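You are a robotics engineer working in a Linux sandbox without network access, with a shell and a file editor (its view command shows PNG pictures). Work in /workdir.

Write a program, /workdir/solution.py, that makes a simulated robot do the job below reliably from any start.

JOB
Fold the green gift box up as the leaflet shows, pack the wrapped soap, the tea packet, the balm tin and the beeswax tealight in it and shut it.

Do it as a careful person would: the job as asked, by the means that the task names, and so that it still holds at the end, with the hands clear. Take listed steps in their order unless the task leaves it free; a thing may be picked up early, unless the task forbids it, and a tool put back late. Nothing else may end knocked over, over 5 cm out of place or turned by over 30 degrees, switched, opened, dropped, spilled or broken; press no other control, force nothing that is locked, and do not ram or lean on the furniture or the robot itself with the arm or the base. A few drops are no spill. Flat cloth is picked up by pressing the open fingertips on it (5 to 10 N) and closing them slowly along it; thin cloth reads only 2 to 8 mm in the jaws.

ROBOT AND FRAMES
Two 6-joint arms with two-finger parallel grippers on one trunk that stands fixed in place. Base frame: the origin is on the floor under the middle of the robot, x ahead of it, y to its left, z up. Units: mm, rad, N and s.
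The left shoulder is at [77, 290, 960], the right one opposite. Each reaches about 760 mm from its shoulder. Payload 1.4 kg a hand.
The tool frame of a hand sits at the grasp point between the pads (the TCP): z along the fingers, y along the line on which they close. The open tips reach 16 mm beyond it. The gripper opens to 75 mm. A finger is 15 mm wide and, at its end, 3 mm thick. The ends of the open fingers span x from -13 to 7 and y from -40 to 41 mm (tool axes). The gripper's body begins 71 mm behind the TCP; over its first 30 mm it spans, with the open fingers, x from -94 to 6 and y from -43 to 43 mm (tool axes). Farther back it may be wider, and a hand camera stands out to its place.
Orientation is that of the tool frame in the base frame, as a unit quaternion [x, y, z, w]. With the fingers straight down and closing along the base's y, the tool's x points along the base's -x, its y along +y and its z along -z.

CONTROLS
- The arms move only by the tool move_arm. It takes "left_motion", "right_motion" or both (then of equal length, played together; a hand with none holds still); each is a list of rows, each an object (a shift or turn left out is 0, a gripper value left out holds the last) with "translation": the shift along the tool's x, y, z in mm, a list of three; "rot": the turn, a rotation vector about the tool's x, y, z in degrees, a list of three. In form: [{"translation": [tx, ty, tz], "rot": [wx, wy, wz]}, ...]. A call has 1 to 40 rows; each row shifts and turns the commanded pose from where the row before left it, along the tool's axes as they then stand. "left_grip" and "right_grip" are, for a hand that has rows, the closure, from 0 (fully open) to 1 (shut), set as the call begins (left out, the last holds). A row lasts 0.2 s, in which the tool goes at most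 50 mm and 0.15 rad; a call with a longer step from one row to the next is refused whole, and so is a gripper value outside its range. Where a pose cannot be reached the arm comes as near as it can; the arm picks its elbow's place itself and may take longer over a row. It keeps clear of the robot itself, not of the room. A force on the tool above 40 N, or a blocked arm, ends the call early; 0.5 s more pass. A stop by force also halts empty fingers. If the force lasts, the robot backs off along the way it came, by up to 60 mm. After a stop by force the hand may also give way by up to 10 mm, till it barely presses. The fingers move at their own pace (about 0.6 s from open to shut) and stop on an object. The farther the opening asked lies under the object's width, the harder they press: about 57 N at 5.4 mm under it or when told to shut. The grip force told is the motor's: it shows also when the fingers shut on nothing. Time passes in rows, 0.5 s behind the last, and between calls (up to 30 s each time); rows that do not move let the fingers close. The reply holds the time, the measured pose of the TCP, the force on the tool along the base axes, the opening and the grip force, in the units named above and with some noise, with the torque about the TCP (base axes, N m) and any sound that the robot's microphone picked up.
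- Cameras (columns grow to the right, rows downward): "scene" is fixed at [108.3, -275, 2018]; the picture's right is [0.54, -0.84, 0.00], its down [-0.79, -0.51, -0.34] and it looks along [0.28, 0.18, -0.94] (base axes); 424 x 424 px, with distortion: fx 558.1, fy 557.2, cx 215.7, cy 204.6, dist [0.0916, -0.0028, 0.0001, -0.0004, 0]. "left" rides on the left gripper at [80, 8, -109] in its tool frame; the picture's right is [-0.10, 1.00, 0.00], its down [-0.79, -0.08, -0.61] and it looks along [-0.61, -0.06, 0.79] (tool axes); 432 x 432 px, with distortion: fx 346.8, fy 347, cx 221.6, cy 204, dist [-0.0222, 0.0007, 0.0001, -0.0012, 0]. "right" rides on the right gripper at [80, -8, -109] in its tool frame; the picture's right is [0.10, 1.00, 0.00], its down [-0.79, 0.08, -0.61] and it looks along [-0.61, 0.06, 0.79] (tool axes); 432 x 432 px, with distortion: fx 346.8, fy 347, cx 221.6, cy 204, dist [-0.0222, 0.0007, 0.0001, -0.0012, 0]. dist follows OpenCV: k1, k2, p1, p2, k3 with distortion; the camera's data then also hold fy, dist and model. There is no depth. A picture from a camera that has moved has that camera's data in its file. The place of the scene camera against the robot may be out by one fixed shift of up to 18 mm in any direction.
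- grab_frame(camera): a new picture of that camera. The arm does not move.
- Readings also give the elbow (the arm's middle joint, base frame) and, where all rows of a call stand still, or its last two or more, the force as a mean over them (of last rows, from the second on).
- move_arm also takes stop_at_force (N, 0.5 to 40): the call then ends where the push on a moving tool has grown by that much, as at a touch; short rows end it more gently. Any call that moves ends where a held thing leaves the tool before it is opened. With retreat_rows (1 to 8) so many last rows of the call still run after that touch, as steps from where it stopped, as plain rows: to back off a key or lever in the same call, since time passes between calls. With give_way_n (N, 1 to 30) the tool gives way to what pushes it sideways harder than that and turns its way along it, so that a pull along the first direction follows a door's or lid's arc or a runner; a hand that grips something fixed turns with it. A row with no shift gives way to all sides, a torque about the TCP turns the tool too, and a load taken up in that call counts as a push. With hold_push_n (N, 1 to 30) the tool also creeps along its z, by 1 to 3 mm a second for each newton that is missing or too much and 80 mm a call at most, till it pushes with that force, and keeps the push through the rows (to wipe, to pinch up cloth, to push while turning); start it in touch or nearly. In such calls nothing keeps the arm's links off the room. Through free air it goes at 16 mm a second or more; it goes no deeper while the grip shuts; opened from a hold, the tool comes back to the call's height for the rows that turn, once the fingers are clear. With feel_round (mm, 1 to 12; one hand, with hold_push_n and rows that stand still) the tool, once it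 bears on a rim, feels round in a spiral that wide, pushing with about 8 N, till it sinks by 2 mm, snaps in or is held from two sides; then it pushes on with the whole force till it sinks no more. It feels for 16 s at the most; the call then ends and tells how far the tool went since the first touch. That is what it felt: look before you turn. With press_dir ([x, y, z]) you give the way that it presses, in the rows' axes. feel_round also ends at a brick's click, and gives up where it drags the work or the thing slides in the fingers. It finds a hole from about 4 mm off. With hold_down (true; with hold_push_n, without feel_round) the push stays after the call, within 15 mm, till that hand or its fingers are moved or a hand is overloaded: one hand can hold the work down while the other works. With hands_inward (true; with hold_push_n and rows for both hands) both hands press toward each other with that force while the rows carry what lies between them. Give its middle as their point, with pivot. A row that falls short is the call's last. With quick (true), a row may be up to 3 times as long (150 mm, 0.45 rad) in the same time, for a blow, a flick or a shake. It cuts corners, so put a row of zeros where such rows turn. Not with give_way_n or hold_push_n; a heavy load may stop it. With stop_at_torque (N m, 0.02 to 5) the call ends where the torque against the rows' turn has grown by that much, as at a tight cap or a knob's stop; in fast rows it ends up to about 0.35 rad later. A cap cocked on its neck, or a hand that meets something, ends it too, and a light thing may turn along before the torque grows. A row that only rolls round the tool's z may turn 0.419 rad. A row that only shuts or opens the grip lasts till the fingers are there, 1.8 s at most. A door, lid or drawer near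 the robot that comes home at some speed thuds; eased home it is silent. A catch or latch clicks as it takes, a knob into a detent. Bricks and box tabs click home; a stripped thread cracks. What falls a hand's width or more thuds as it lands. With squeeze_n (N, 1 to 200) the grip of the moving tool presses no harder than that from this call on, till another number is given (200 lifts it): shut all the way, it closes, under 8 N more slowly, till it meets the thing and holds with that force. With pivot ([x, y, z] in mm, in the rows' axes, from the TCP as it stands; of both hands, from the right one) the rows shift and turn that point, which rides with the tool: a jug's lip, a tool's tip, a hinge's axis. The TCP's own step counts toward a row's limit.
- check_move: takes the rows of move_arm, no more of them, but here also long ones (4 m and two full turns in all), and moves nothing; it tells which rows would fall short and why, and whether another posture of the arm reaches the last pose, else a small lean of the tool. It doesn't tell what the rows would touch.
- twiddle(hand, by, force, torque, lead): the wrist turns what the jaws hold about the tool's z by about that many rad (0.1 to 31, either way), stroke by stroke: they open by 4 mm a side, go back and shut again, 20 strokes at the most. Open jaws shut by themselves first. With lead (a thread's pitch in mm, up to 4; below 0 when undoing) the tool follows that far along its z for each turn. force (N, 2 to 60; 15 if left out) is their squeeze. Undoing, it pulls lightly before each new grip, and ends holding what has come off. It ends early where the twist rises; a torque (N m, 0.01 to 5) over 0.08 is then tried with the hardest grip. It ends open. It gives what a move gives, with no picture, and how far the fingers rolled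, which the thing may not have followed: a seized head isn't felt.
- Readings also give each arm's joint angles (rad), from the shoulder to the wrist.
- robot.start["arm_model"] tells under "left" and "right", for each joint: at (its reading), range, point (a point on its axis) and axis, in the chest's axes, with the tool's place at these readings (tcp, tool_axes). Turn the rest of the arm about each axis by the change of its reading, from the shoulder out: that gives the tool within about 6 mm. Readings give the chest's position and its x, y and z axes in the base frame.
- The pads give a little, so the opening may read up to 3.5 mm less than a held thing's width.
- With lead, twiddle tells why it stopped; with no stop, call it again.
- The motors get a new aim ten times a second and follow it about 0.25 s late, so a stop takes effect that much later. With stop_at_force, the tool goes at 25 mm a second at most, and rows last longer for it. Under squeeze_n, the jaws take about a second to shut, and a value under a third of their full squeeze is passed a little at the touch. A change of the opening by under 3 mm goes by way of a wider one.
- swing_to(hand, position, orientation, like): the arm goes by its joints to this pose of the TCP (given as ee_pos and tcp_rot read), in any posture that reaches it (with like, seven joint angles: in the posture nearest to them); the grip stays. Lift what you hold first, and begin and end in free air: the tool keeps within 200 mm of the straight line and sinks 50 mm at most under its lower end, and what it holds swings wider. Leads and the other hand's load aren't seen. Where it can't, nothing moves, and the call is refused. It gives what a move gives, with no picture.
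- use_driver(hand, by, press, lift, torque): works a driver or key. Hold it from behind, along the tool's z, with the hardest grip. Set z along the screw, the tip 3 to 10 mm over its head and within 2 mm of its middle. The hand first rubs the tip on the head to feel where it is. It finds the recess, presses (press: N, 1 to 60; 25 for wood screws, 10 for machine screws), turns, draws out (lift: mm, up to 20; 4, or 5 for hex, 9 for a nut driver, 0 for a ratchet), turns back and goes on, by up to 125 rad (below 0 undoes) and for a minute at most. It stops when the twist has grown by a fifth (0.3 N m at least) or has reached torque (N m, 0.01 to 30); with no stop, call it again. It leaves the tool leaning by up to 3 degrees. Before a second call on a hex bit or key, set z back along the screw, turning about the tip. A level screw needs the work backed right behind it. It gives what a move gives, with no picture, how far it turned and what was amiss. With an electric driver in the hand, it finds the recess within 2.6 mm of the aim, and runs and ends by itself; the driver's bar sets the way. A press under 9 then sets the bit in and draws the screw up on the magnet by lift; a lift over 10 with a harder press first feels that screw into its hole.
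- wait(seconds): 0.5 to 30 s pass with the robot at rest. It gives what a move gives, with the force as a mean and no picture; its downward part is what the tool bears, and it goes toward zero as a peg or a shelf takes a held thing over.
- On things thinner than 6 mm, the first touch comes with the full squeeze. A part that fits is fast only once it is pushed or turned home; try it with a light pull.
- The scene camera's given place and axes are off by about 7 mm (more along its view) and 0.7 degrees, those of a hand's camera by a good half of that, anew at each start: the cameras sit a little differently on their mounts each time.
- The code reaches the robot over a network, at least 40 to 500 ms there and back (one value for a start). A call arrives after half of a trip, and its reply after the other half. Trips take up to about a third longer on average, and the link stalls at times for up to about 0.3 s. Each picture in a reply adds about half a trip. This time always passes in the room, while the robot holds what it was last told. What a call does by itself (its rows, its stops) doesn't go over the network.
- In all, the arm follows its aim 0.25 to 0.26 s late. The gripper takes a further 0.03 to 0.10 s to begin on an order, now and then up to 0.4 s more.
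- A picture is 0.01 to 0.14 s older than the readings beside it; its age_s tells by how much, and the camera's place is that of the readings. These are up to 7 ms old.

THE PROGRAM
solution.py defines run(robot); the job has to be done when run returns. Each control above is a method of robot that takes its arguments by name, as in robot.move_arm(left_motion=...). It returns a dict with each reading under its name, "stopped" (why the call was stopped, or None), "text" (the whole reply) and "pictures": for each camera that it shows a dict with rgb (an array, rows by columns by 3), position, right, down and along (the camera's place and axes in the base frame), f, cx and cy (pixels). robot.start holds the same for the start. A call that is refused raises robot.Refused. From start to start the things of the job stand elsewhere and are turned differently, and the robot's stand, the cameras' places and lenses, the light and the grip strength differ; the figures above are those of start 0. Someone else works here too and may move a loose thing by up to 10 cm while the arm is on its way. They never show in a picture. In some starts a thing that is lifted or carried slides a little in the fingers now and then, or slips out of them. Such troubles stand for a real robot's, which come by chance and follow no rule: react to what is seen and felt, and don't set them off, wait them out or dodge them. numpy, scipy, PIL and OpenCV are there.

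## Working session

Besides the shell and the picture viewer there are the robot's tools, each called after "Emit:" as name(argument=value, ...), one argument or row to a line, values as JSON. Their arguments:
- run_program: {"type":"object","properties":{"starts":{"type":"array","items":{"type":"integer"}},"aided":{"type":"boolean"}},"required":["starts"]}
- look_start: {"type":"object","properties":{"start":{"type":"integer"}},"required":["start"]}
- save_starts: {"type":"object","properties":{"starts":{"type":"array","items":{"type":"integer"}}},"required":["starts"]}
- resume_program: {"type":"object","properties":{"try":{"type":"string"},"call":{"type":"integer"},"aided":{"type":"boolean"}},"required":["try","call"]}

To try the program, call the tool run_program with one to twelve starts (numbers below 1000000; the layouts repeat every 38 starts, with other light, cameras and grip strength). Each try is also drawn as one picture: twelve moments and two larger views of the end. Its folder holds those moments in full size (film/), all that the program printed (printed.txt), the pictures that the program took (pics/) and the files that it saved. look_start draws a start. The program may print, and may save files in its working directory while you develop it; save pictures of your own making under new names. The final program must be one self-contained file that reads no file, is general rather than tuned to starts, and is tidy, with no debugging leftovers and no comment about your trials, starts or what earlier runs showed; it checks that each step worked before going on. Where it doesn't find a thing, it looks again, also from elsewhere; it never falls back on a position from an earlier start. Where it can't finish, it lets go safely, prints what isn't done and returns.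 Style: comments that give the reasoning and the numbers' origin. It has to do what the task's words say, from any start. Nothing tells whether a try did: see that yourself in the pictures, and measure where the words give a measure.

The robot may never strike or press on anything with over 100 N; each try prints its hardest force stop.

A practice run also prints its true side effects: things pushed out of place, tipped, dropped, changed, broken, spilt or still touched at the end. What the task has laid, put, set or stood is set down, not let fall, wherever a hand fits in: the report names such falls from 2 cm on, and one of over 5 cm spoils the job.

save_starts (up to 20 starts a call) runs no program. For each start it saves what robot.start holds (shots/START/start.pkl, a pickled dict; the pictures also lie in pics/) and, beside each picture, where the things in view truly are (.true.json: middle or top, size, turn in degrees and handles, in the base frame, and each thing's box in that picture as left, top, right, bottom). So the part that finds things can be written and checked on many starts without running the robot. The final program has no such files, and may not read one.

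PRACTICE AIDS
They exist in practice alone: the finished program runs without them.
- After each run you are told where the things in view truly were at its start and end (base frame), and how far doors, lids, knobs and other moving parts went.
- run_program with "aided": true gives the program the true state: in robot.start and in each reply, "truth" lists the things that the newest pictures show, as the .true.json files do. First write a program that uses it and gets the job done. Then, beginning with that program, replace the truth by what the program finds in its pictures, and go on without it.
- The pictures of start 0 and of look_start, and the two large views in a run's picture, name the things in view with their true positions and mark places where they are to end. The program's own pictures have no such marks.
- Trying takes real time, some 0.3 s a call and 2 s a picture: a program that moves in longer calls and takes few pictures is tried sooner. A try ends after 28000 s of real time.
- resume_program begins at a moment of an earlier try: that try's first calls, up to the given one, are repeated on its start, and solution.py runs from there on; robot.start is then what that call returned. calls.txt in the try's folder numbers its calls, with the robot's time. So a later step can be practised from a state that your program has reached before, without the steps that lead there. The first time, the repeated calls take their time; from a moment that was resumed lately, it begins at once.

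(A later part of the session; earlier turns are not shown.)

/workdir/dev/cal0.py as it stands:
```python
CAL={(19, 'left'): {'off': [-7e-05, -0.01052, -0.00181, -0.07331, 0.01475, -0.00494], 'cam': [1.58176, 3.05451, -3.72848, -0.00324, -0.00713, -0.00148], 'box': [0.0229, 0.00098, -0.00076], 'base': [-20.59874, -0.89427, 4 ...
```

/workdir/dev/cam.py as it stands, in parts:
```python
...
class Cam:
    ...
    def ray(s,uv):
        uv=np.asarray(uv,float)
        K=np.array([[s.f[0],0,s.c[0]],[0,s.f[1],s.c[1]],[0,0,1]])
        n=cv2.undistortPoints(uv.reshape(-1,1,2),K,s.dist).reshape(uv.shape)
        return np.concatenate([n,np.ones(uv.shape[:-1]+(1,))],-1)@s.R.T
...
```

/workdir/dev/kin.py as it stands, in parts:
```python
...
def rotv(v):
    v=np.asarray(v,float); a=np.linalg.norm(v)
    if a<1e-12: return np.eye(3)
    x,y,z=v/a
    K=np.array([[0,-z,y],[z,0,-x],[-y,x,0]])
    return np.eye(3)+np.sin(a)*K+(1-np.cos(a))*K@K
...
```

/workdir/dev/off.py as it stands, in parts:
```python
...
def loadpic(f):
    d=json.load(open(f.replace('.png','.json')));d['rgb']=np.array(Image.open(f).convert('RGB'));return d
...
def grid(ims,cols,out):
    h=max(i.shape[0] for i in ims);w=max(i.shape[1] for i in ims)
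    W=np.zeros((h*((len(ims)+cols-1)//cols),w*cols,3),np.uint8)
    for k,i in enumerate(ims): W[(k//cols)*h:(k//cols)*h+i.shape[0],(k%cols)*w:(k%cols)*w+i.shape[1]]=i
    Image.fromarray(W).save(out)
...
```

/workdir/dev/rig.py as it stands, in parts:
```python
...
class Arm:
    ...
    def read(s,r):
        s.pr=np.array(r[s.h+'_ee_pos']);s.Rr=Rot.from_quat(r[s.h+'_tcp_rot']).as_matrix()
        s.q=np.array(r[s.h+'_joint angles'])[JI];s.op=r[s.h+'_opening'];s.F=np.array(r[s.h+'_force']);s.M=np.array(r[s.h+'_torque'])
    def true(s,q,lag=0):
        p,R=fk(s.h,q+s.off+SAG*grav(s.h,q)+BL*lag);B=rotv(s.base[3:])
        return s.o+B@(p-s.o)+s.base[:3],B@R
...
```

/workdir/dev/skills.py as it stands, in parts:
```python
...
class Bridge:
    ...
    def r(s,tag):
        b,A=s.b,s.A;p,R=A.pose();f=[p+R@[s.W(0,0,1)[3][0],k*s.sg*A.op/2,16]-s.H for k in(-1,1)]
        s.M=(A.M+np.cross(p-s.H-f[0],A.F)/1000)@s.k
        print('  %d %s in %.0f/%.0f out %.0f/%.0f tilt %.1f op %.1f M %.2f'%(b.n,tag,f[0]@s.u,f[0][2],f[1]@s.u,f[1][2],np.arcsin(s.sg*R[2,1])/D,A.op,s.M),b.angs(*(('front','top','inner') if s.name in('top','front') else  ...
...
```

View /tmp/m.png

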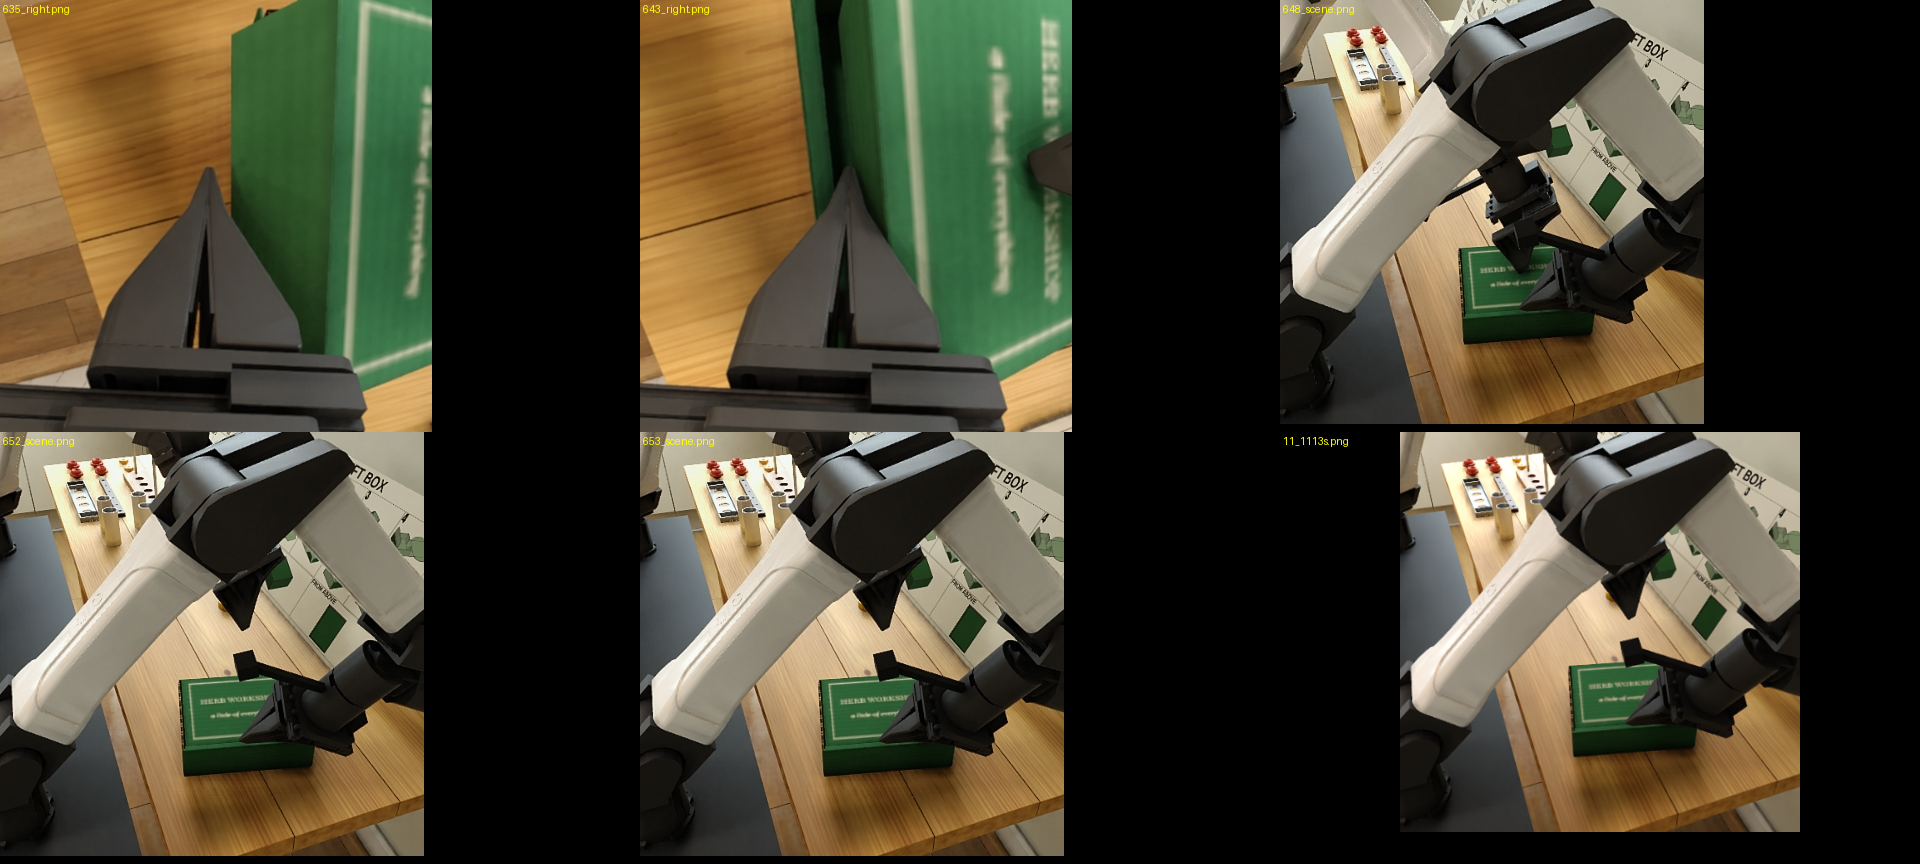

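```bash
cd /workdir; mkdir -p keep; cp -r dev keep/dev_0530; cat dev/cam.py dev/off.py dev/fit0.py; cat /tmp/tv.py; cat dev/cal0.py | cut -c1-1500
```

```text
import cv2
class Cam:
    def __init__(s,pic):
        s.rgb=pic.get('rgb'); s.p=np.array(pic['position'],float)
        s.R=ortho(np.column_stack([pic['right'],pic['down'],pic['along']]))
        s.f=np.array([pic['f'],pic.get('fy',pic['f'])]); s.c=np.array([pic['cx'],pic['cy']])
        s.dist=np.array(pic.get('dist',[0]*5),float)
    def px_cam(s,X):
        z=np.maximum(X[...,2],1e-3); x=X[...,0]/z; y=X[...,1]/z
        k1,k2,p1,p2,k3=s.dist; r2=np.minimum(x*x+y*y,2.0); g=1+r2*(k1+r2*(k2+r2*k3))
        return np.stack([x*g+2*p1*x*y+p2*(r2+2*x*x),y*g+p1*(r2+2*y*y)+2*p2*x*y],-1)*s.f+s.c
    def px(s,P): return s.px_cam((np.asarray(P,float)-s.p)@s.R)
    def ray(s,uv):
        uv=np.asarray(uv,float)
        K=np.array([[s.f[0],0,s.c[0]],[0,s.f[1],s.c[1]],[0,0,1]])
        n=cv2.undistortPoints(uv.reshape(-1,1,2),K,s.dist).reshape(uv.shape)
        return np.concatenate([n,np.ones(uv.shape[:-1]+(1,))],-1)@s.R.T
    def on_plane(s,uv,z):
        d=s.ray(uv); return s.p+d*((z-s.p[2])/d[...,2:3])
import sys,json,glob,pickle,os
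from PIL import Image
exec(open('/workdir/dev/kin.py').read());exec(open('/workdir/dev/cam.py').read())
np.set_printoptions(precision=2,suppress=True,linewidth=200)
def loadpic(f):
    d=json.load(open(f.replace('.png','.json')));d['rgb']=np.array(Image.open(f).convert('RGB'));return d
def topview(c,x0=100,x1=900,y0=-700,y1=600,res=2.,z=731):
    xs=np.arange(x1,x0,-res);ys=np.arange(y1,y0,-res)
    P=np.stack(np.broadcast_arrays(xs[:,None],ys[None,:],z),-1)
    uv=c.px(P).astype(np.float32)
    return cv2.remap(c.rgb,uv[...,0],uv[...,1],cv2.INTER_LINEAR)
def grid(ims,cols,out):
    h=max(i.shape[0] for i in ims);w=max(i.shape[1] for i in ims)
    W=np.zeros((h*((len(ims)+cols-1)//cols),w*cols,3),np.uint8)
    for k,i in enumerate(ims): W[(k//cols)*h:(k//cols)*h+i.shape[0],(k%cols)*w:(k%cols)*w+i.shape[1]]=i
    Image.fromarray(W).save(out)
def boxview(c,ctr,yaw,res=0.5,z=733,x=(-150,150),y=(-190,300)):
    ys=np.arange(y[0],y[1],res);xs=np.arange(x[0],x[1],res)
    P=np.stack(np.broadcast_arrays(xs[:,None],ys[None,:],0.),-1)@Rz(yaw).T+[ctr[0],ctr[1],z]
    uv=c.px(P).astype(np.float32)
    return cv2.remap(c.rgb,uv[...,0],uv[...,1],cv2.INTER_CUBIC)
def drawgrid(im,res=0.5,x=(-150,150),y=(-190,300),step=50):
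    im=im.copy()
    for v in range(-300,301,step):
        a=int((v-x[0])/res);b=int((v-y[0])/res)
        if 0<=a<im.shape[0]: im[a,::4]=255;cv2.putText(im,str(v),(0,a),0,0.4,(255,255,0))
        if 0<=b<im.shape[1]: im[::4,b]=255;cv2.putText(im,str(v),(b,10),0,0.4,(255,255,0))
    return im
def boxtruth(i):
    T={}
    for f in glob.glob(f'/workdir/shots/{i}/pics/*.true.json'):
        for t in json.load(open(f))['things']: T[t['name']]=t
    c=np.array(T['green gift box']['centre']);yaw=T['green gift box']['yaw']*D
    for n in('green gift box lid flap',):
        if n in T: d=np.array(T[n]['handles'][0])-c;yaw=np.arctan2(-d[0],d[1])
    return c,yaw
HALF=[(0,-173.3),(30.5,-173.3),(32,-176),(64,-176),(65.5,-173.3),(82.5,-173.3),(84.7,-126),(91,-125.2),(124.5,-125.2),(134.5,-104.5),(134.5,-67),(136,-66),(136,66),(134.5,67),(134.5,102.5),(125,122),(91,122),(92,128),(107,140),(118,157),(124,169.5),(124,224),(84.5,238.5),(84,246),(77.5,248),(67,287.5),(0,287.5)]
def outline_pts(half,step=4):
    poly=np.array(half+[(-x,y) for x,y in half[-2:0:-1]],float)
    P=[];N=[]
    for a,b in zip(poly,np.roll(poly,-1,0)):
        L=np.linalg.norm(b-a)
        if L<8: continue
        t=(b-a)/L;n=int(L//step)
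        for k in range(n):
            P.append(a+(b-a)*(k+.5)/n);N.append([t[1],-t[0]])
    for s in (1,-1):
        pass
    return np.c_[P,np.zeros(len(P))],np.c_[N,np.zeros(len(P))]
def greenness(rgb):
    f=rgb.astype(np.float32)
    return (f[...,1]-f[...,0])/(f[...,1]+f[...,0]+20)
def samp(im,uv):
    uv=uv.astype(np.float32)
    return cv2.remap(im,uv[...,0],uv[...,1],cv2.INTER_LINEAR,borderMode=cv2.BORDER_REPLICATE)
def fit_flat(c,Rb,pb,P,N,ranges=(40,30,20,12,8,5,4,3,3),dbg=None):
    """adjust box pose (Rb,pb) in the camera's nominal frame"""
    g=greenness(c.rgb);H,W=g.shape
    v=c.rgb.max(-1).astype(np.float32);sat=c.rgb.max(-1).astype(int)-c.rgb.min(-1)
    fing=cv2.dilate(cv2.morphologyEx(((sat<22)&(v<130)&(g<0.08)).astype(np.uint8),cv2.MORPH_OPEN,np.ones((7,7))),np.ones((5,5))).astype(np.float32)
    x=np.zeros(6)
    def X(x,P): return (P@Rb.T+pb-c.p)@rotv(x[3:]).T+c.p+x[:3]
    for rg in ranges:
        uv=c.px(X(x,P));n=c.px(X(x,P+N))-uv
        t=c.px(X(x,P+np.cross(N,[0,0,1])))-uv;t/=np.linalg.norm(t,axis=1)[:,None]
        m=np.c_[t[:,1],-t[:,0]];m*=np.sign((m*n).sum(1))[:,None]
        s=np.arange(-rg-2,rg+2.1,0.5)
        S=uv[:,None]+m[:,None]*s[None,:,None]
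        G=samp(g,S);dG=G[:,:-6]-G[:,6:];ss=s[3:-3]
        dG=dG*(G[:,:-6]>0.08)*(G[:,6:]<0.06)*(samp(fing,S)[:,6:]<0.1)
        dG*=((S>1)&(S<[W-2,H-2])).all(-1)[:,6:]&((S>1)&(S<[W-2,H-2])).all(-1)[:,:-6]
        k=(dG*np.exp(-0.5*(ss/rg)**2)).argmax(1);ar=np.arange(len(k));ok=dG[ar,k]>0.12
        w=np.maximum(dG-0.5*dG[ar,k][:,None],0)*(np.abs(ss[None]-ss[k][:,None])<2.1);off=(w*ss).sum(1)/(w.sum(1)+1e-9)
        tgt=uv+m*off[:,None]
        for it in range(4):
            f=lambda x:((c.px(X(x,P[ok]))-tgt[ok])*m[ok]).sum(1)
            r=f(x);eps=np.array([.1,.1,.1,1e-3,1e-3,1e-3]);J=np.column_stack([(f(x+np.eye(6)[i]*eps[i])-r)/eps[i] for i in range(6)])
            sg=max(0.6,rg/4);w=1/(1+(r/sg)**2)/sg**2/4
            Pi=np.diag(1/np.array([15,15,15,.06,.06,.06])**2)
            A=J.T@(J*w[:,None])+Pi;x-=np.linalg.solve(A,J.T@(w*r)+Pi@x)
    r=f(x);Rd=rotv(x[3:])
    # true camera pose if the box is where it was said to be
    c2=Cam.__new__(Cam);c2.__dict__.update(c.__dict__);c2.R=Rd.T@c.R;c2.p=c.p-Rd.T@x[:3]
    c2.obs=(P[ok][np.abs(r)<1.5]@Rb.T+pb,tgt[ok][np.abs(r)<1.5],m[ok][np.abs(r)<1.5])
    return c2,int((np.abs(r)<1.2).sum()),int(ok.sum()),np.linalg.inv(A)
exec(open('/workdir/dev/off.py').read())
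ims=[]
for s in map(int,sys.argv[1:]):
    c=Cam(loadpic(glob.glob(f'shots/{s}/pics/*scene.png')[0]));im=topview(c,100,850,-650,600,3.2).copy()
    for x in(200,300,400,500,600,700): im[int((850-x)/3.2),::5]=(0,255,255)
    for y in(-400,-200,0,200,400): im[::5,int((600-y)/3.2)]=(0,255,255)
    cv2.putText(im,str(s),(3,16),0,.6,(255,0,0),2);ims.append(im)
grid(ims,4,'/tmp/m.png')
CAL={(19, 'left'): {'off': [-7e-05, -0.01052, -0.00181, -0.07331, 0.01475, -0.00494], 'cam': [1.58176, 3.05451, -3.72848, -0.00324, -0.00713, -0.00148], 'box': [0.0229, 0.00098, -0.00076], 'base': [-20.59874, -0.89427, 4.5405, 0.00529, -0.00079, 0.00111]}, (19, 'right'): {'off': [-0.00181, 0.00679, -0.00821, -0.0783, -0.01767, 0.08864], 'cam': [0.49939, 5.80856, 2.29014, 0.00055, 0.00351, 0.00119], 'box': [0.024, 0.00715, 0.00018], 'base': [-21.58883, -6.43559, -0.41197, -0.01052, -0.01745, -0.00053]}, (4, 'left'): {'off': [-0.00325, -0.01043, -0.006, -0.04221, -0.01513, 0.00015], 'cam': [4.44278, 3.40471, -2.89888, -0.00041, -0.00604, -1e-05], 'box': [0.01308, -0.00241, -0.00045], 'base': [-11.75782, 2.15713, -1.23168, 0.01074, -0.00658, 0.00149]}, (4, 'right'): {'off': [0.00028, -0.01082, 0.00162, 0.01249, 0.00355, 0.0147], 'cam': [-0.67427, 3.9854, 0.4761, -0.00334, -0.0019, -0.00222], 'box': [-0.004, 0.00049, -5e-05], 'base': [3.58595, -0.44473, -1.31291, -0.00268, -0.00013, -0.0001]}, (30, 'left'): {'off': [0.00236, -0.00843, -0.00127, 0.05103, 0.03088, 0.00997], 'cam': [-0.12401, 1.04635, -2.03788, -0.00252, -0.00279, 0.00054], 'box': [-0.01041, 0.0018, 0.00047], 'base': [9.36961, -1.61903, -4.7608, 0.00192, -0.00762, -0.00243]}, (30, 'right'): {'off': [-0.00131, 0.0067, -0.01498, -0.00325, 0.00899, -0.03199], 'cam': [-2.79766, 4.27023, 5.16592, -0.00148, -0.00358, -0.00254], 'box': [0.00673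, -0.00221, 0.00021], 'base': [-6.0522, 1.99137, -3.19963, -0.00358, -0.01391, -
```

```bash
cd /workdir; cat /tmp/t2.py /tmp/t3.py | cut -c1-260; ls shots/0 shots/0/pics; python3 - <<'E'
import json,glob
for s in range(38):
    T={}
    for f in glob.glob(f'/workdir/shots/{s}/pics/*.true.json'):
        d=json.load(open(f));d=d if isinstance(d,list) else d.get('things',d)
        for t in d: T[t['name']]=t
    def g(n):
        t=T.get(n);return '%4.0f,%4.0f'%tuple(t['centre'][:2]) if t else '    -    '
    print('%2d'%s,g('green gift box'),'%4.0f'%T['green gift box']['yaw'],'|',*[g(n) for n in('wrapped soap','tea packet','balm tin','beeswax tealight')],'|',g('box leaflet'),sorted({n for n in T if not n.startswith('green') and n not in('wrapped soap','tea packet','balm tin','beeswax tealight','box leaflet')}))
E
```

```text
exec(open('dev/off.py').read())
from scipy.optimize import least_squares
out=pickle.load(open('/tmp/cal.pkl','rb'))
def grav(h,q):
    p,R,P,A=fk(h,q,True)
    ms=[(1.47,(P[1]+P[2])/2,1),(0.98,(P[2]+P[3])/2,2),(0.47,(P[3]+P[4])/2,3),(0.4,P[4]+R[:,2]*20,4),(0.75,P[4]+R@[5,0,80],5)]
    return np.array([sum(m*9.81e-3*np.cross(c-P[j],[0,0,-1])@A[j] for m,c,k in ms if k>=j) for j in range(6)])
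def run(key,use):
    rows=out[key];h=key[1]
    for r in rows:
        c=Cam.__new__(Cam);c.__dict__.update(r['c']);r['cam']=c
        r['tc']=r['R'].T@(c.p-r['p']);r['Rc']=r['R'].T@c.R;r['g']=grav(h,r['q'])
        p,R=fk(h,r['q']);r['pp']=r['p']-p;r['RR']=R.T@r['R']
    groups={'off':(6,.08),'cam':(6,[4,4,4,.007,.007,.007]),'box':(3,[.5,.5,.004]),'sag':(6,.02),'gain':(6,.03),'bl':(6,.01),'base':(6,[5,5,5,.02,.02,.02]),'tool':(6,[8,8,8,.06,.06,.06]),'len':(3,5),'gs':(6,.02),'f':(3,[.01,3,3]),'s1':(6,.03),'c1':(6,.03)}
    sl={};sig=[]
    for g in use: n,s=groups[g];sl[g]=slice(len(sig),len(sig)+n);sig+=list(np.broadcast_to(s,n))
    sig=np.array(sig);ctr=np.r_[boxtruth(key[0])[0][:2],0]
    def res(x,per=False):
        x=x*sig;G=lambda g:x[sl[g]] if g in sl else np.zeros(groups[g][0]);E=[]
        for r in rows:
            q=r['q']+G('off')+G('sag')*r['g']+G('gain')*(r['q']-[.6,.4,1.8,.7,1.57,0])+G('bl')*np.clip((r['q']-r['qc'])/.01,-1,1)+G('gs')*np.tanh(r['g']/.05)+G('s1')*np.sin(r['q'])+G('c1')*np.cos(r['q'])
            p,R,P,A=fk(h,q,True);ln=G('len');p=p+r['pp']+ln[0]*unit(P[2]-P[1])+ln[1]*unit(P[3]-P[2])+ln[2]*unit(P[4]-P[3]);R=R@r['RR']
            t=G('tool');p=p+R@t[:3];R=R@rotv(t[3:])
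            b=G('base');p=P[0]+rotv(b[3:])@(p-P[0])+b[:3];R=rotv(b[3:])@R
            cm=G('cam');cp=p+R@(r['tc']+cm[:3]);cR=R@rotv(cm[3:])@r['Rc']
            Pw,tg,m=[a[::3] for a in r['obs']];bx=G('box');Pw=(Pw-ctr)@Rz(bx[2]).T+ctr+[bx[0],bx[1],0]
            f=G('f');c=r['cam'];uv=(c.px_cam((Pw-cp)@cR)-c.c)*(1+f[0])+c.c+f[1:]
            E.append(((uv-tg)*m).sum(1))
        if per: return E
        return np.r_[np.concatenate(E),x/sig]
    s=least_squares(res,np.zeros(len(sig)),max_nfev=8)
    E=res(s.x,True);x=s.x*sig
    print(key,'+'.join(use),'rms %.2f'%np.sqrt(np.mean(np.concatenate(E)**2)))
    return {g:x[sl[g]] for g in sl}
if __name__=='__main__':
  for key in [(19,'left'),(19,'right')]:
    for extra in [[],['sag'],['gain'],['bl'],['base'],['len'],['f'],['gs'],['sag','bl'],['sag','gain','bl','base','tool','len','gs']]:
        r=run(key,['off','cam','box']+extra)
import os;os.environ['OMP_NUM_THREADS']='1'
s=open('/tmp/t2.py').read().split('if __name__')[0]
s=s.replace("q=r['q']+G('off')","q=r['q']+SAG*r['g']+BL*np.clip((r['q']-r['qc'])/(0.6*FR),-1,1)+G('off')").replace("'off':(6,.08)","'off':(6,[.01,.015,.015,.06,.04,.06])").replace("[5,5,5,.02,.02,.02]","[15,15,8,.012,.012,.012]")
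exec(s)
SAG=np.array([0,.04,0,.3,.2,0])*D;BL=np.array([.24,.08,.05,.05,.08,.09])*D;FR=np.array([8,23,18,15,16,16])*1e-3
C={}
for key in out:
    r=run(key,['off','cam','box','base']);C[key]={k:v.round(5).tolist() for k,v in r.items()}
open('dev/cal0.py','w').write('CAL='+repr(C)+'\n')
shots/0:
pics
start.pkl

shots/0/pics:
000_left.json
000_left.png
000_left.true.json
000_right.json
000_right.png
000_right.true.json
000_scene.json
000_scene.png
000_scene.true.json
 0  480,-285    0 |  619, 116  498, 197  387, 161  537,  82 |     -     ['mould tube']
 1  502,-274    8 |  524, 108  604, 319  389, 166  610,  92 |     -     ['mould tube', 'pouring pan']
 2  429,-217   -3 |  378, 251  524, 181  382, 125  482, 306 |     -     ['mould tube']
 3  334,-242    2 |  422,  89  264, 150  375, 215  328,  67 |     -     ['mould tube']
 4  420,-109  -10 |  526, 245  341, 269  379, 371  451, 264 |     -     ['mould tube', 'wick pin']
 5  380, -82   14 |  516, 149  337, 274  456, 257  366, 406 |     -     []
 6  529,-220   33 |  527, 246  450, 125  652, 145  619, 287 |     -     []
 7  515,-223   29 |  446, 348  561,  81  425, 141  519, 248 |     -     ['mould tube']
 8  442,-123   18 |  485, 229  409, 248  322, 273  539, 147 |     -     ['mould tube']
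 9  427,-107   19 |  451, 413  372, 429  403, 279  508, 299 |     -     ['mould tube']
10  470,-253   -3 |  519, 236  334, 299  383, 144  364,  62 |     -     ['mould tube']
11  459,-260  163 |  594,  -7  495, 124  410,  72  359,  -2 |     -     ['mould tube', 'pouring pan', 'wick bar']
12  425,-170    1 |  308, 174  390, 345  602, 174  405, 193 |     -     []
13  372,-176    9 |  520,  62  337, 174  350, 286  544, 157 |     -     ['mould tube']
14  412,-141   -2 |  252, 290  275, 384  401, 272  267, 197 |     -     ['mould tube']
15  413,-266   -6 |  564, 200  467, 210  425,  87  360, 185 |     -     ['mould tube', 'wick pin']
16  467,-330   -4 |  488, 204  392, 214  546,  13  354,   0 |     -     []
17  438,-136   10 |  459, 225  575, 287  363, 276  458, 306 |     -     ['mould tube']
18  398,-283   -7 |  296,  25  395, 101  393, 307  514,  33 |     -     []
19  396,-121    9 |  287, 224  340, 333  415, 407  462, 180 |     -     ['mould tube']
20  472,-227  -11 |  449, 254  447, 146  403,  63  584, 149 |     -     ['mould tube']
21  413,-226    1 |  337, 206  416, 133  355, 332  313, 120 |     -     ['mould tube', 'wick pin']
22  457,-177  179 |  564,  52  625, 171  424,  64  515, 132 |     -     ['mould tube', 'pouring pan']
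23  416,-222   -6 |  549, 120  535, 231  449, 179  371, 233 |     -     []
24  518,-349   21 |  505,  42  566, 241  651, 104  360,  -8 |     -     ['mould tube', 'pouring pan', 'wick bar']
25  547,-211   28 |  462, 228  555, 109  575, 200  667,  -5 |     -     ['mould tube', 'pouring pan']
26  350,-197  -18 |  488, 132  355, 195  256, 101  274, 218 |     -     []
27  407,-114   18 |  583, 252  311, 367  399, 304  449, 428 |     -     []
28  436,-265  -25 |  641,  63  418, 166  405,  45  570, 166 |     -     []
29  335,-174   36 |  346, 189  444, 120  292, 284  461, 259 |     -     ['mould tube']
30  461, -73  -14 |  544, 277  379, 274  352, 152  454, 390 |     -     []
31  440,-364   19 |  555,  49  457,  99  350,  33  497, 192 |     -     ['mould tube', 'pouring pan', 'wick bar']
32  514,-241   31 |  436, 190  690, 183  530,  82  427,  96 |     -     ['mould tube']
33  468,-283 -151 |  476, -61  589, 112  460,  47  346, -89 |     -     ['mould tube', 'pouring pan']
34  499,-176  -11 |  517, 362  440, 282  603, 174  531, 262 |     -     ['mould tube']
35  448,-353   21 |  304, 218  470,   5  342,  88  326,   0 |     -     []
36  490,-208   -4 |  406, 339  632, 292  420, 238  501, 196 |     -     ['mould tube']
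37  472,-288   -8 |  488, 106  580, 118  370,  56  444, 190 |     -     ['mould tube', 'pouring pan']
```

```bash
cd /workdir; python3 /tmp/tv.py 24 31 35 16 33 11 22 0 3 28 25 29 30 18 6 1
```

```text
(no output)
```

View /tmp/m.png

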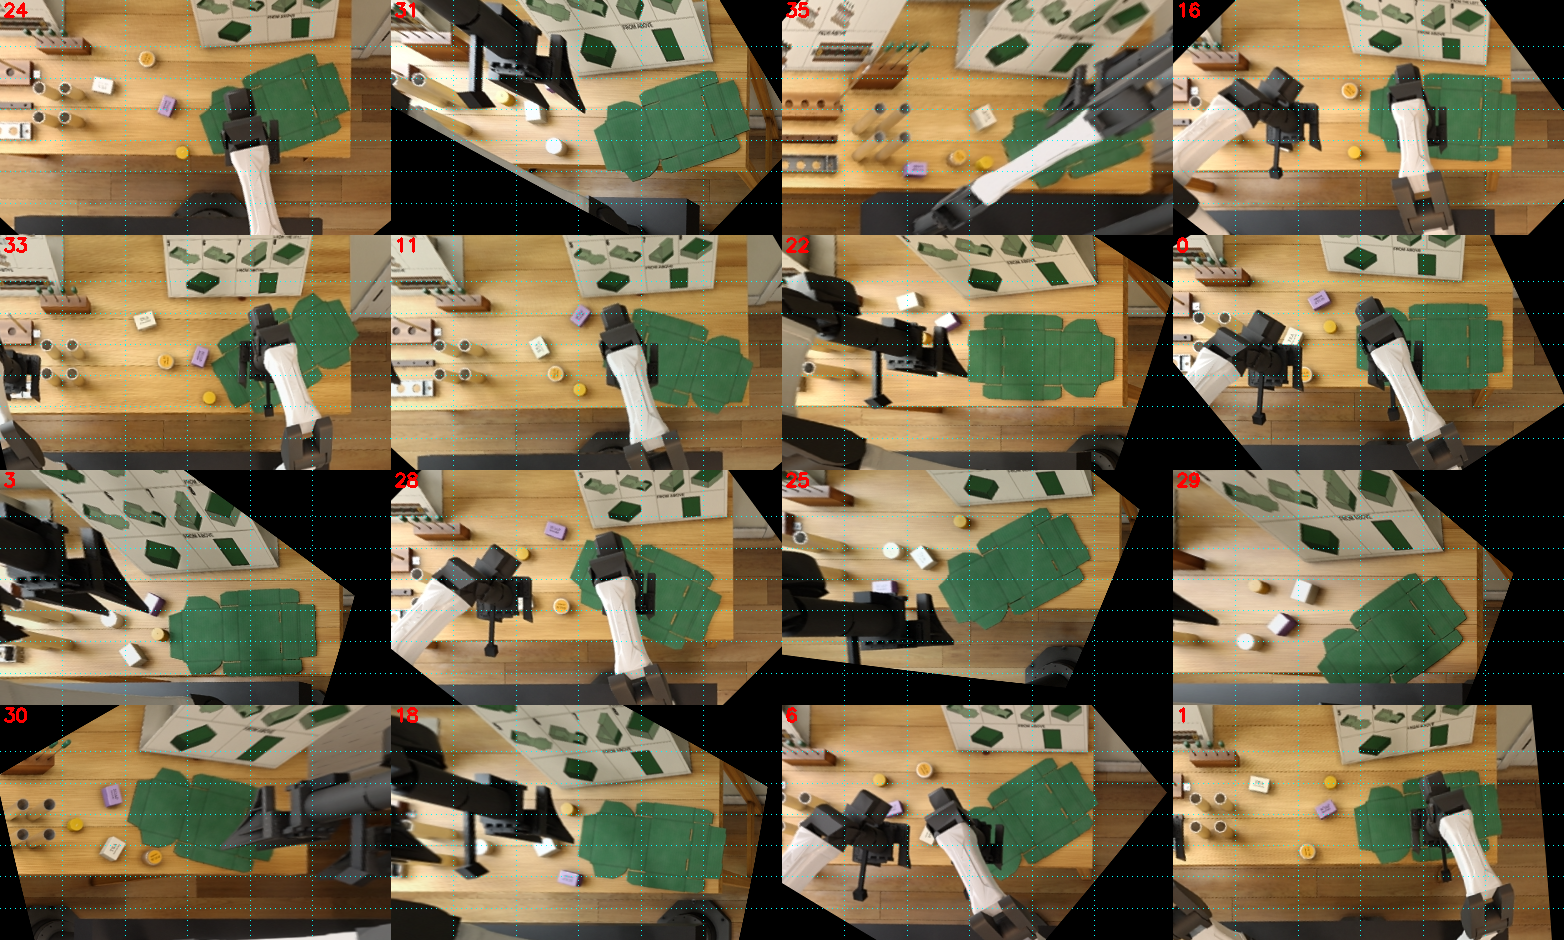

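```bash
cd /workdir; python3 -m black --version 2>&1 | head -1; cat > /tmp/f.py <<'E'
exec(open('/workdir/dev/off.py').read());exec(open('/workdir/dev/cal0.py').read())
L=pickle.load(open('runs/053_start19/log.pkl','rb'));l=[l for l in L if l['tag']=='grab right'][0];pic=l['pics']['right'];r=l['r']
print({k:(v if k!='rgb' else v.shape) for k,v in pic.items()});print(r.keys())
c=Cam(pic);R=Rot.from_quat(r['right_tcp_rot']).as_matrix();p=np.array(r['right_ee_pos']);cm=np.array(CAL[19,'right']['cam'])
c.p=R.T@(c.p-p);c.R=R.T@c.R;print(c.p,c.R);c.p=c.p+cm[:3];c.R=rotv(cm[3:])@c.R
f=c.rgb.astype(int);m=(f.max(-1)-f.min(-1)<25)&(f.max(-1)<130)
for row in list(range(166,230,6))+list(range(230,350,12)):
    x=np.nonzero(m[row,60:310])[0]+60
    if len(x):
        d=c.ray(np.array([[x[0]-.5,row],[x[-1]+.5,row]]));P=c.p+d*((6.5-c.p[0])/d[:,:1]);print(row,P[:,1:].round(1).ravel())
ims=[loadpic(f'shots/{s}/pics/000_{h}.png')['rgb'] for s,h in((0,'left'),(4,'right'),(30,'right'),(35,'left'))];grid(ims,4,'/tmp/m.png')
E
python3 /tmp/f.py
```

```text
python3.13: No module named black
{'position': array([ 334.2, -253.8,  971.4]), 'right': array([0.17, 0.98, 0.06]), 'down': array([ 0.98, -0.17,  0.04]), 'along': array([ 0.05,  0.05, -1.  ]), 'f': 346.8, 'cx': 221.6, 'cy': 204.0, 'fy': 347.0, 'dist': array([-0.02,  0.  ,  0.  , -0.  ,  0.  ]), 'model': 'radial', 'age_s': 0.043, 'rgb': (432, 432, 3)}
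dict_keys(['stopped', 'text', 'taken', 'truth'])Traceback (most recent call last):
  File "/tmp/f.py", line 4, in <module>
    c=Cam(pic);R=Rot.from_quat(r['right_tcp_rot']).as_matrix();p=np.array(r['right_ee_pos']);cm=np.array(CAL[19,'right']['cam'])
                               ~^^^^^^^^^^^^^^^^^
KeyError: 'right_tcp_rot'
```

View /tmp/m.png

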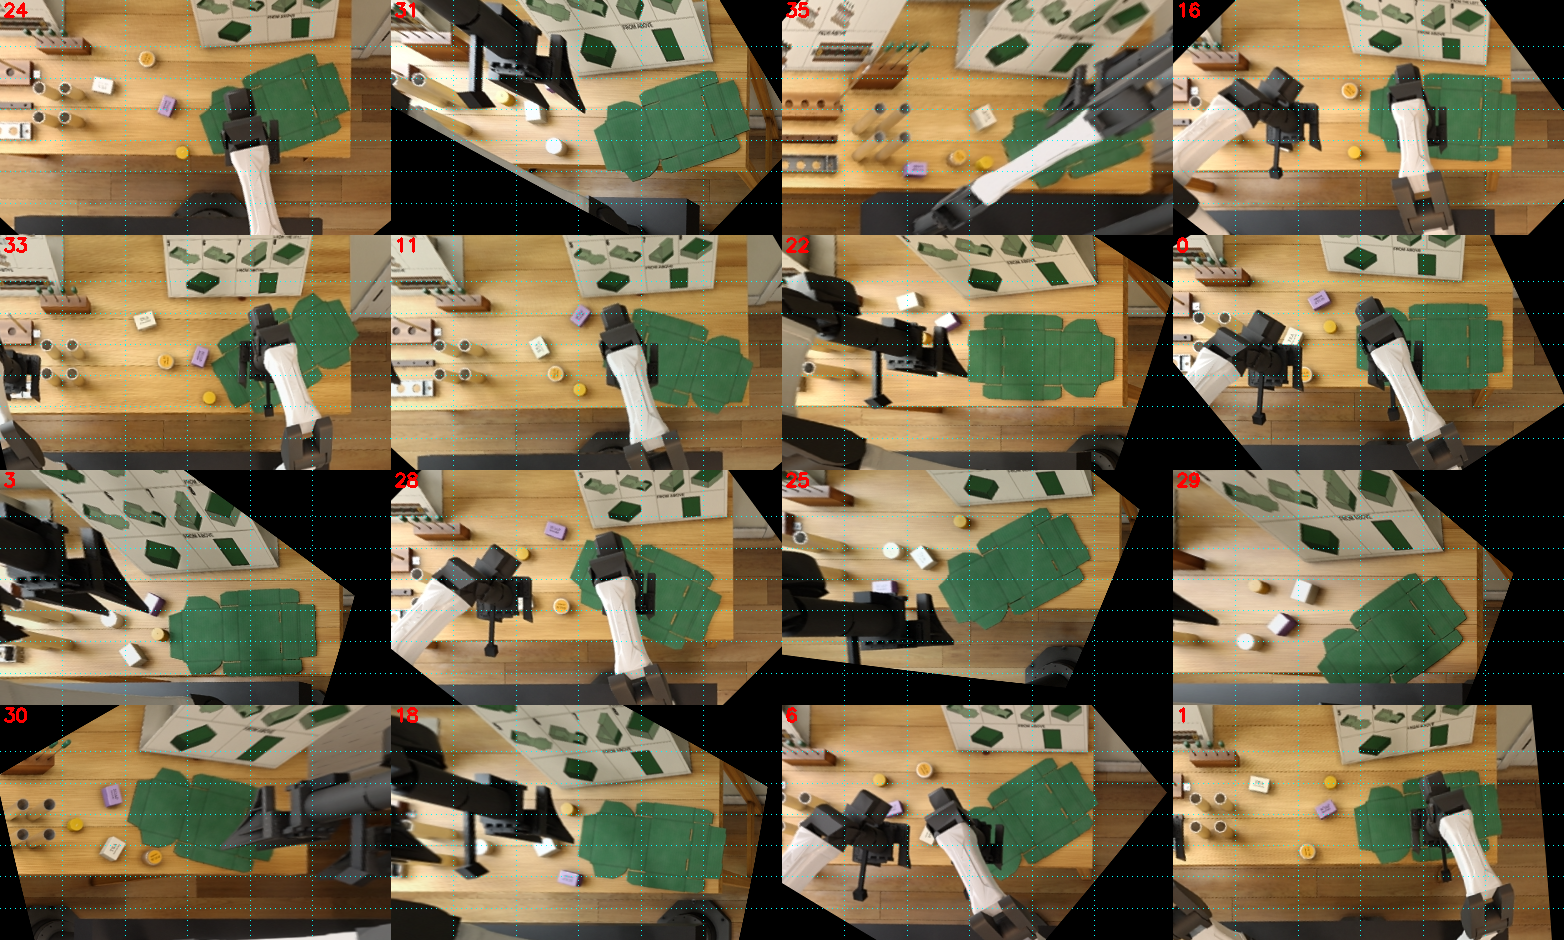

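```bash
cd /workdir; sed -i "s/pic=l\['pics'\]\['right'\];r=l\['r'\]/pic=l['pics']['right'];r=L[[x is l for x in L].index(True)-1]['r']/" /tmp/f.py; python3 /tmp/f.py | tail -27 && python3 - <<'E'
import pickle
L=pickle.load(open('/workdir/runs/053_start19/log.pkl','rb'))
print([(l['tag'],list(l['pics'] or [])) for l in L][:12]);print(L[5]['r']['text'][:900])
E
```

```text
{'position': array([ 334.2, -253.8,  971.4]), 'right': array([0.17, 0.98, 0.06]), 'down': array([ 0.98, -0.17,  0.04]), 'along': array([ 0.05,  0.05, -1.  ]), 'f': 346.8, 'cx': 221.6, 'cy': 204.0, 'fy': 347.0, 'dist': array([-0.02,  0.  ,  0.  , -0.  ,  0.  ]), 'model': 'radial', 'age_s': 0.043, 'rgb': (432, 432, 3)}
dict_keys(['stopped', 'text', 't', 'left_ee_pos', 'left_tcp_rot', 'left_force', 'left_torque', 'left_opening', 'left_grip_force', 'left_joint angles', 'left_elbow', 'right_ee_pos', 'right_tcp_rot', 'right_force', 'right_torque', 'right_opening', 'right_grip_force', 'right_joint angles', 'right_elbow', "left joints allow a turn about the tool's z of", 'chest position', 'chest axes', 'stops so far', 'truth'])
[  80.04   -7.32 -109.49] [[ 0.1  -0.79 -0.61]
 [ 1.    0.08  0.06]
 [-0.   -0.61  0.79]]
172 [-1.1  9.1  2.5  9.7]
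178 [-2.1  4.7  3.3  5.5]
184 [-2.6  0.5  3.8  1.4]
190 [-3.5 -3.5 10.5 -1.6]
196 [-4.  -7.3  5.3 -6. ]
202 [ -4.9 -10.9  11.   -8.9]
208 [ -5.6 -14.4  11.6 -12.3]
214 [ -7.1 -17.8  12.2 -15.5]
220 [ -8.4 -21.   14.1 -18.5]
226 [ -9.7 -24.1  14.6 -21.5]
230 [-10.4 -26.1  15.1 -23.4]
242 [-13.1 -31.7  15.  -29. ]
254 [-15.2 -36.9  16.8 -33.9]
266 [-17.2 -41.7  18.5 -38.6]
278 [-19.  -46.1  20.  -43. ]
290 [-20.7 -50.2  21.8 -47. ]
302 [-21.8 -54.   23.4 -50.8]
314 [-22.1 -57.5  24.9 -54.4]
326 [-22.5 -60.8  25.3 -57.8]
338 [-22.3 -63.8  25.2 -61.1]
[('sync', []), ('sync', []), ('grab scene', ['scene']), ('move', []), ('move', []), ('move', []), ('move', []), ('move', []), ('move', []), ('move', []), ('move', []), ('move', [])]
t: 1061.3
left_ee_pos: [291.9, 327.2, 955.9]
left_tcp_rot: [0.001, 1.0, -0.012, 0.0]
left_force: [-0.1, 0.5, -0.3]
left_torque: [-0.01, 0.01, 0.01]
left_opening: 0.0
left_grip_force: 40.6
left_joint angles: [-0.113, 0.028, 0.0, 1.894, 1.223, 1.546, -0.115]
left_elbow: [87.3, 303.3, 1224.1]
right_ee_pos: [345.6, -227.6, 791.3]
right_tcp_rot: [0.044, 0.914, 0.333, -0.225]
right_force: [-4.4, -0.1, 1.4]
right_torque: [-0.04, 0.05, 0.09]
right_opening: 0.1
right_grip_force: 37.5
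right_joint angles: [-0.075, 0.965, 0.0, 1.55, 1.192, 0.929, -0.173]
right_elbow: [294.5, -318.8, 1111.3]
right joints allow a turn about the tool's z of: [2.269, -1.92]
chest position: [0.2, 0.2, 960.0]
chest axes: [[1.0, 0.0, 0.0], [0.0, 1.0, 0.0], [0.0, 0.0, 1.0]]
stops so far: 2, the hardest at 40 N
```

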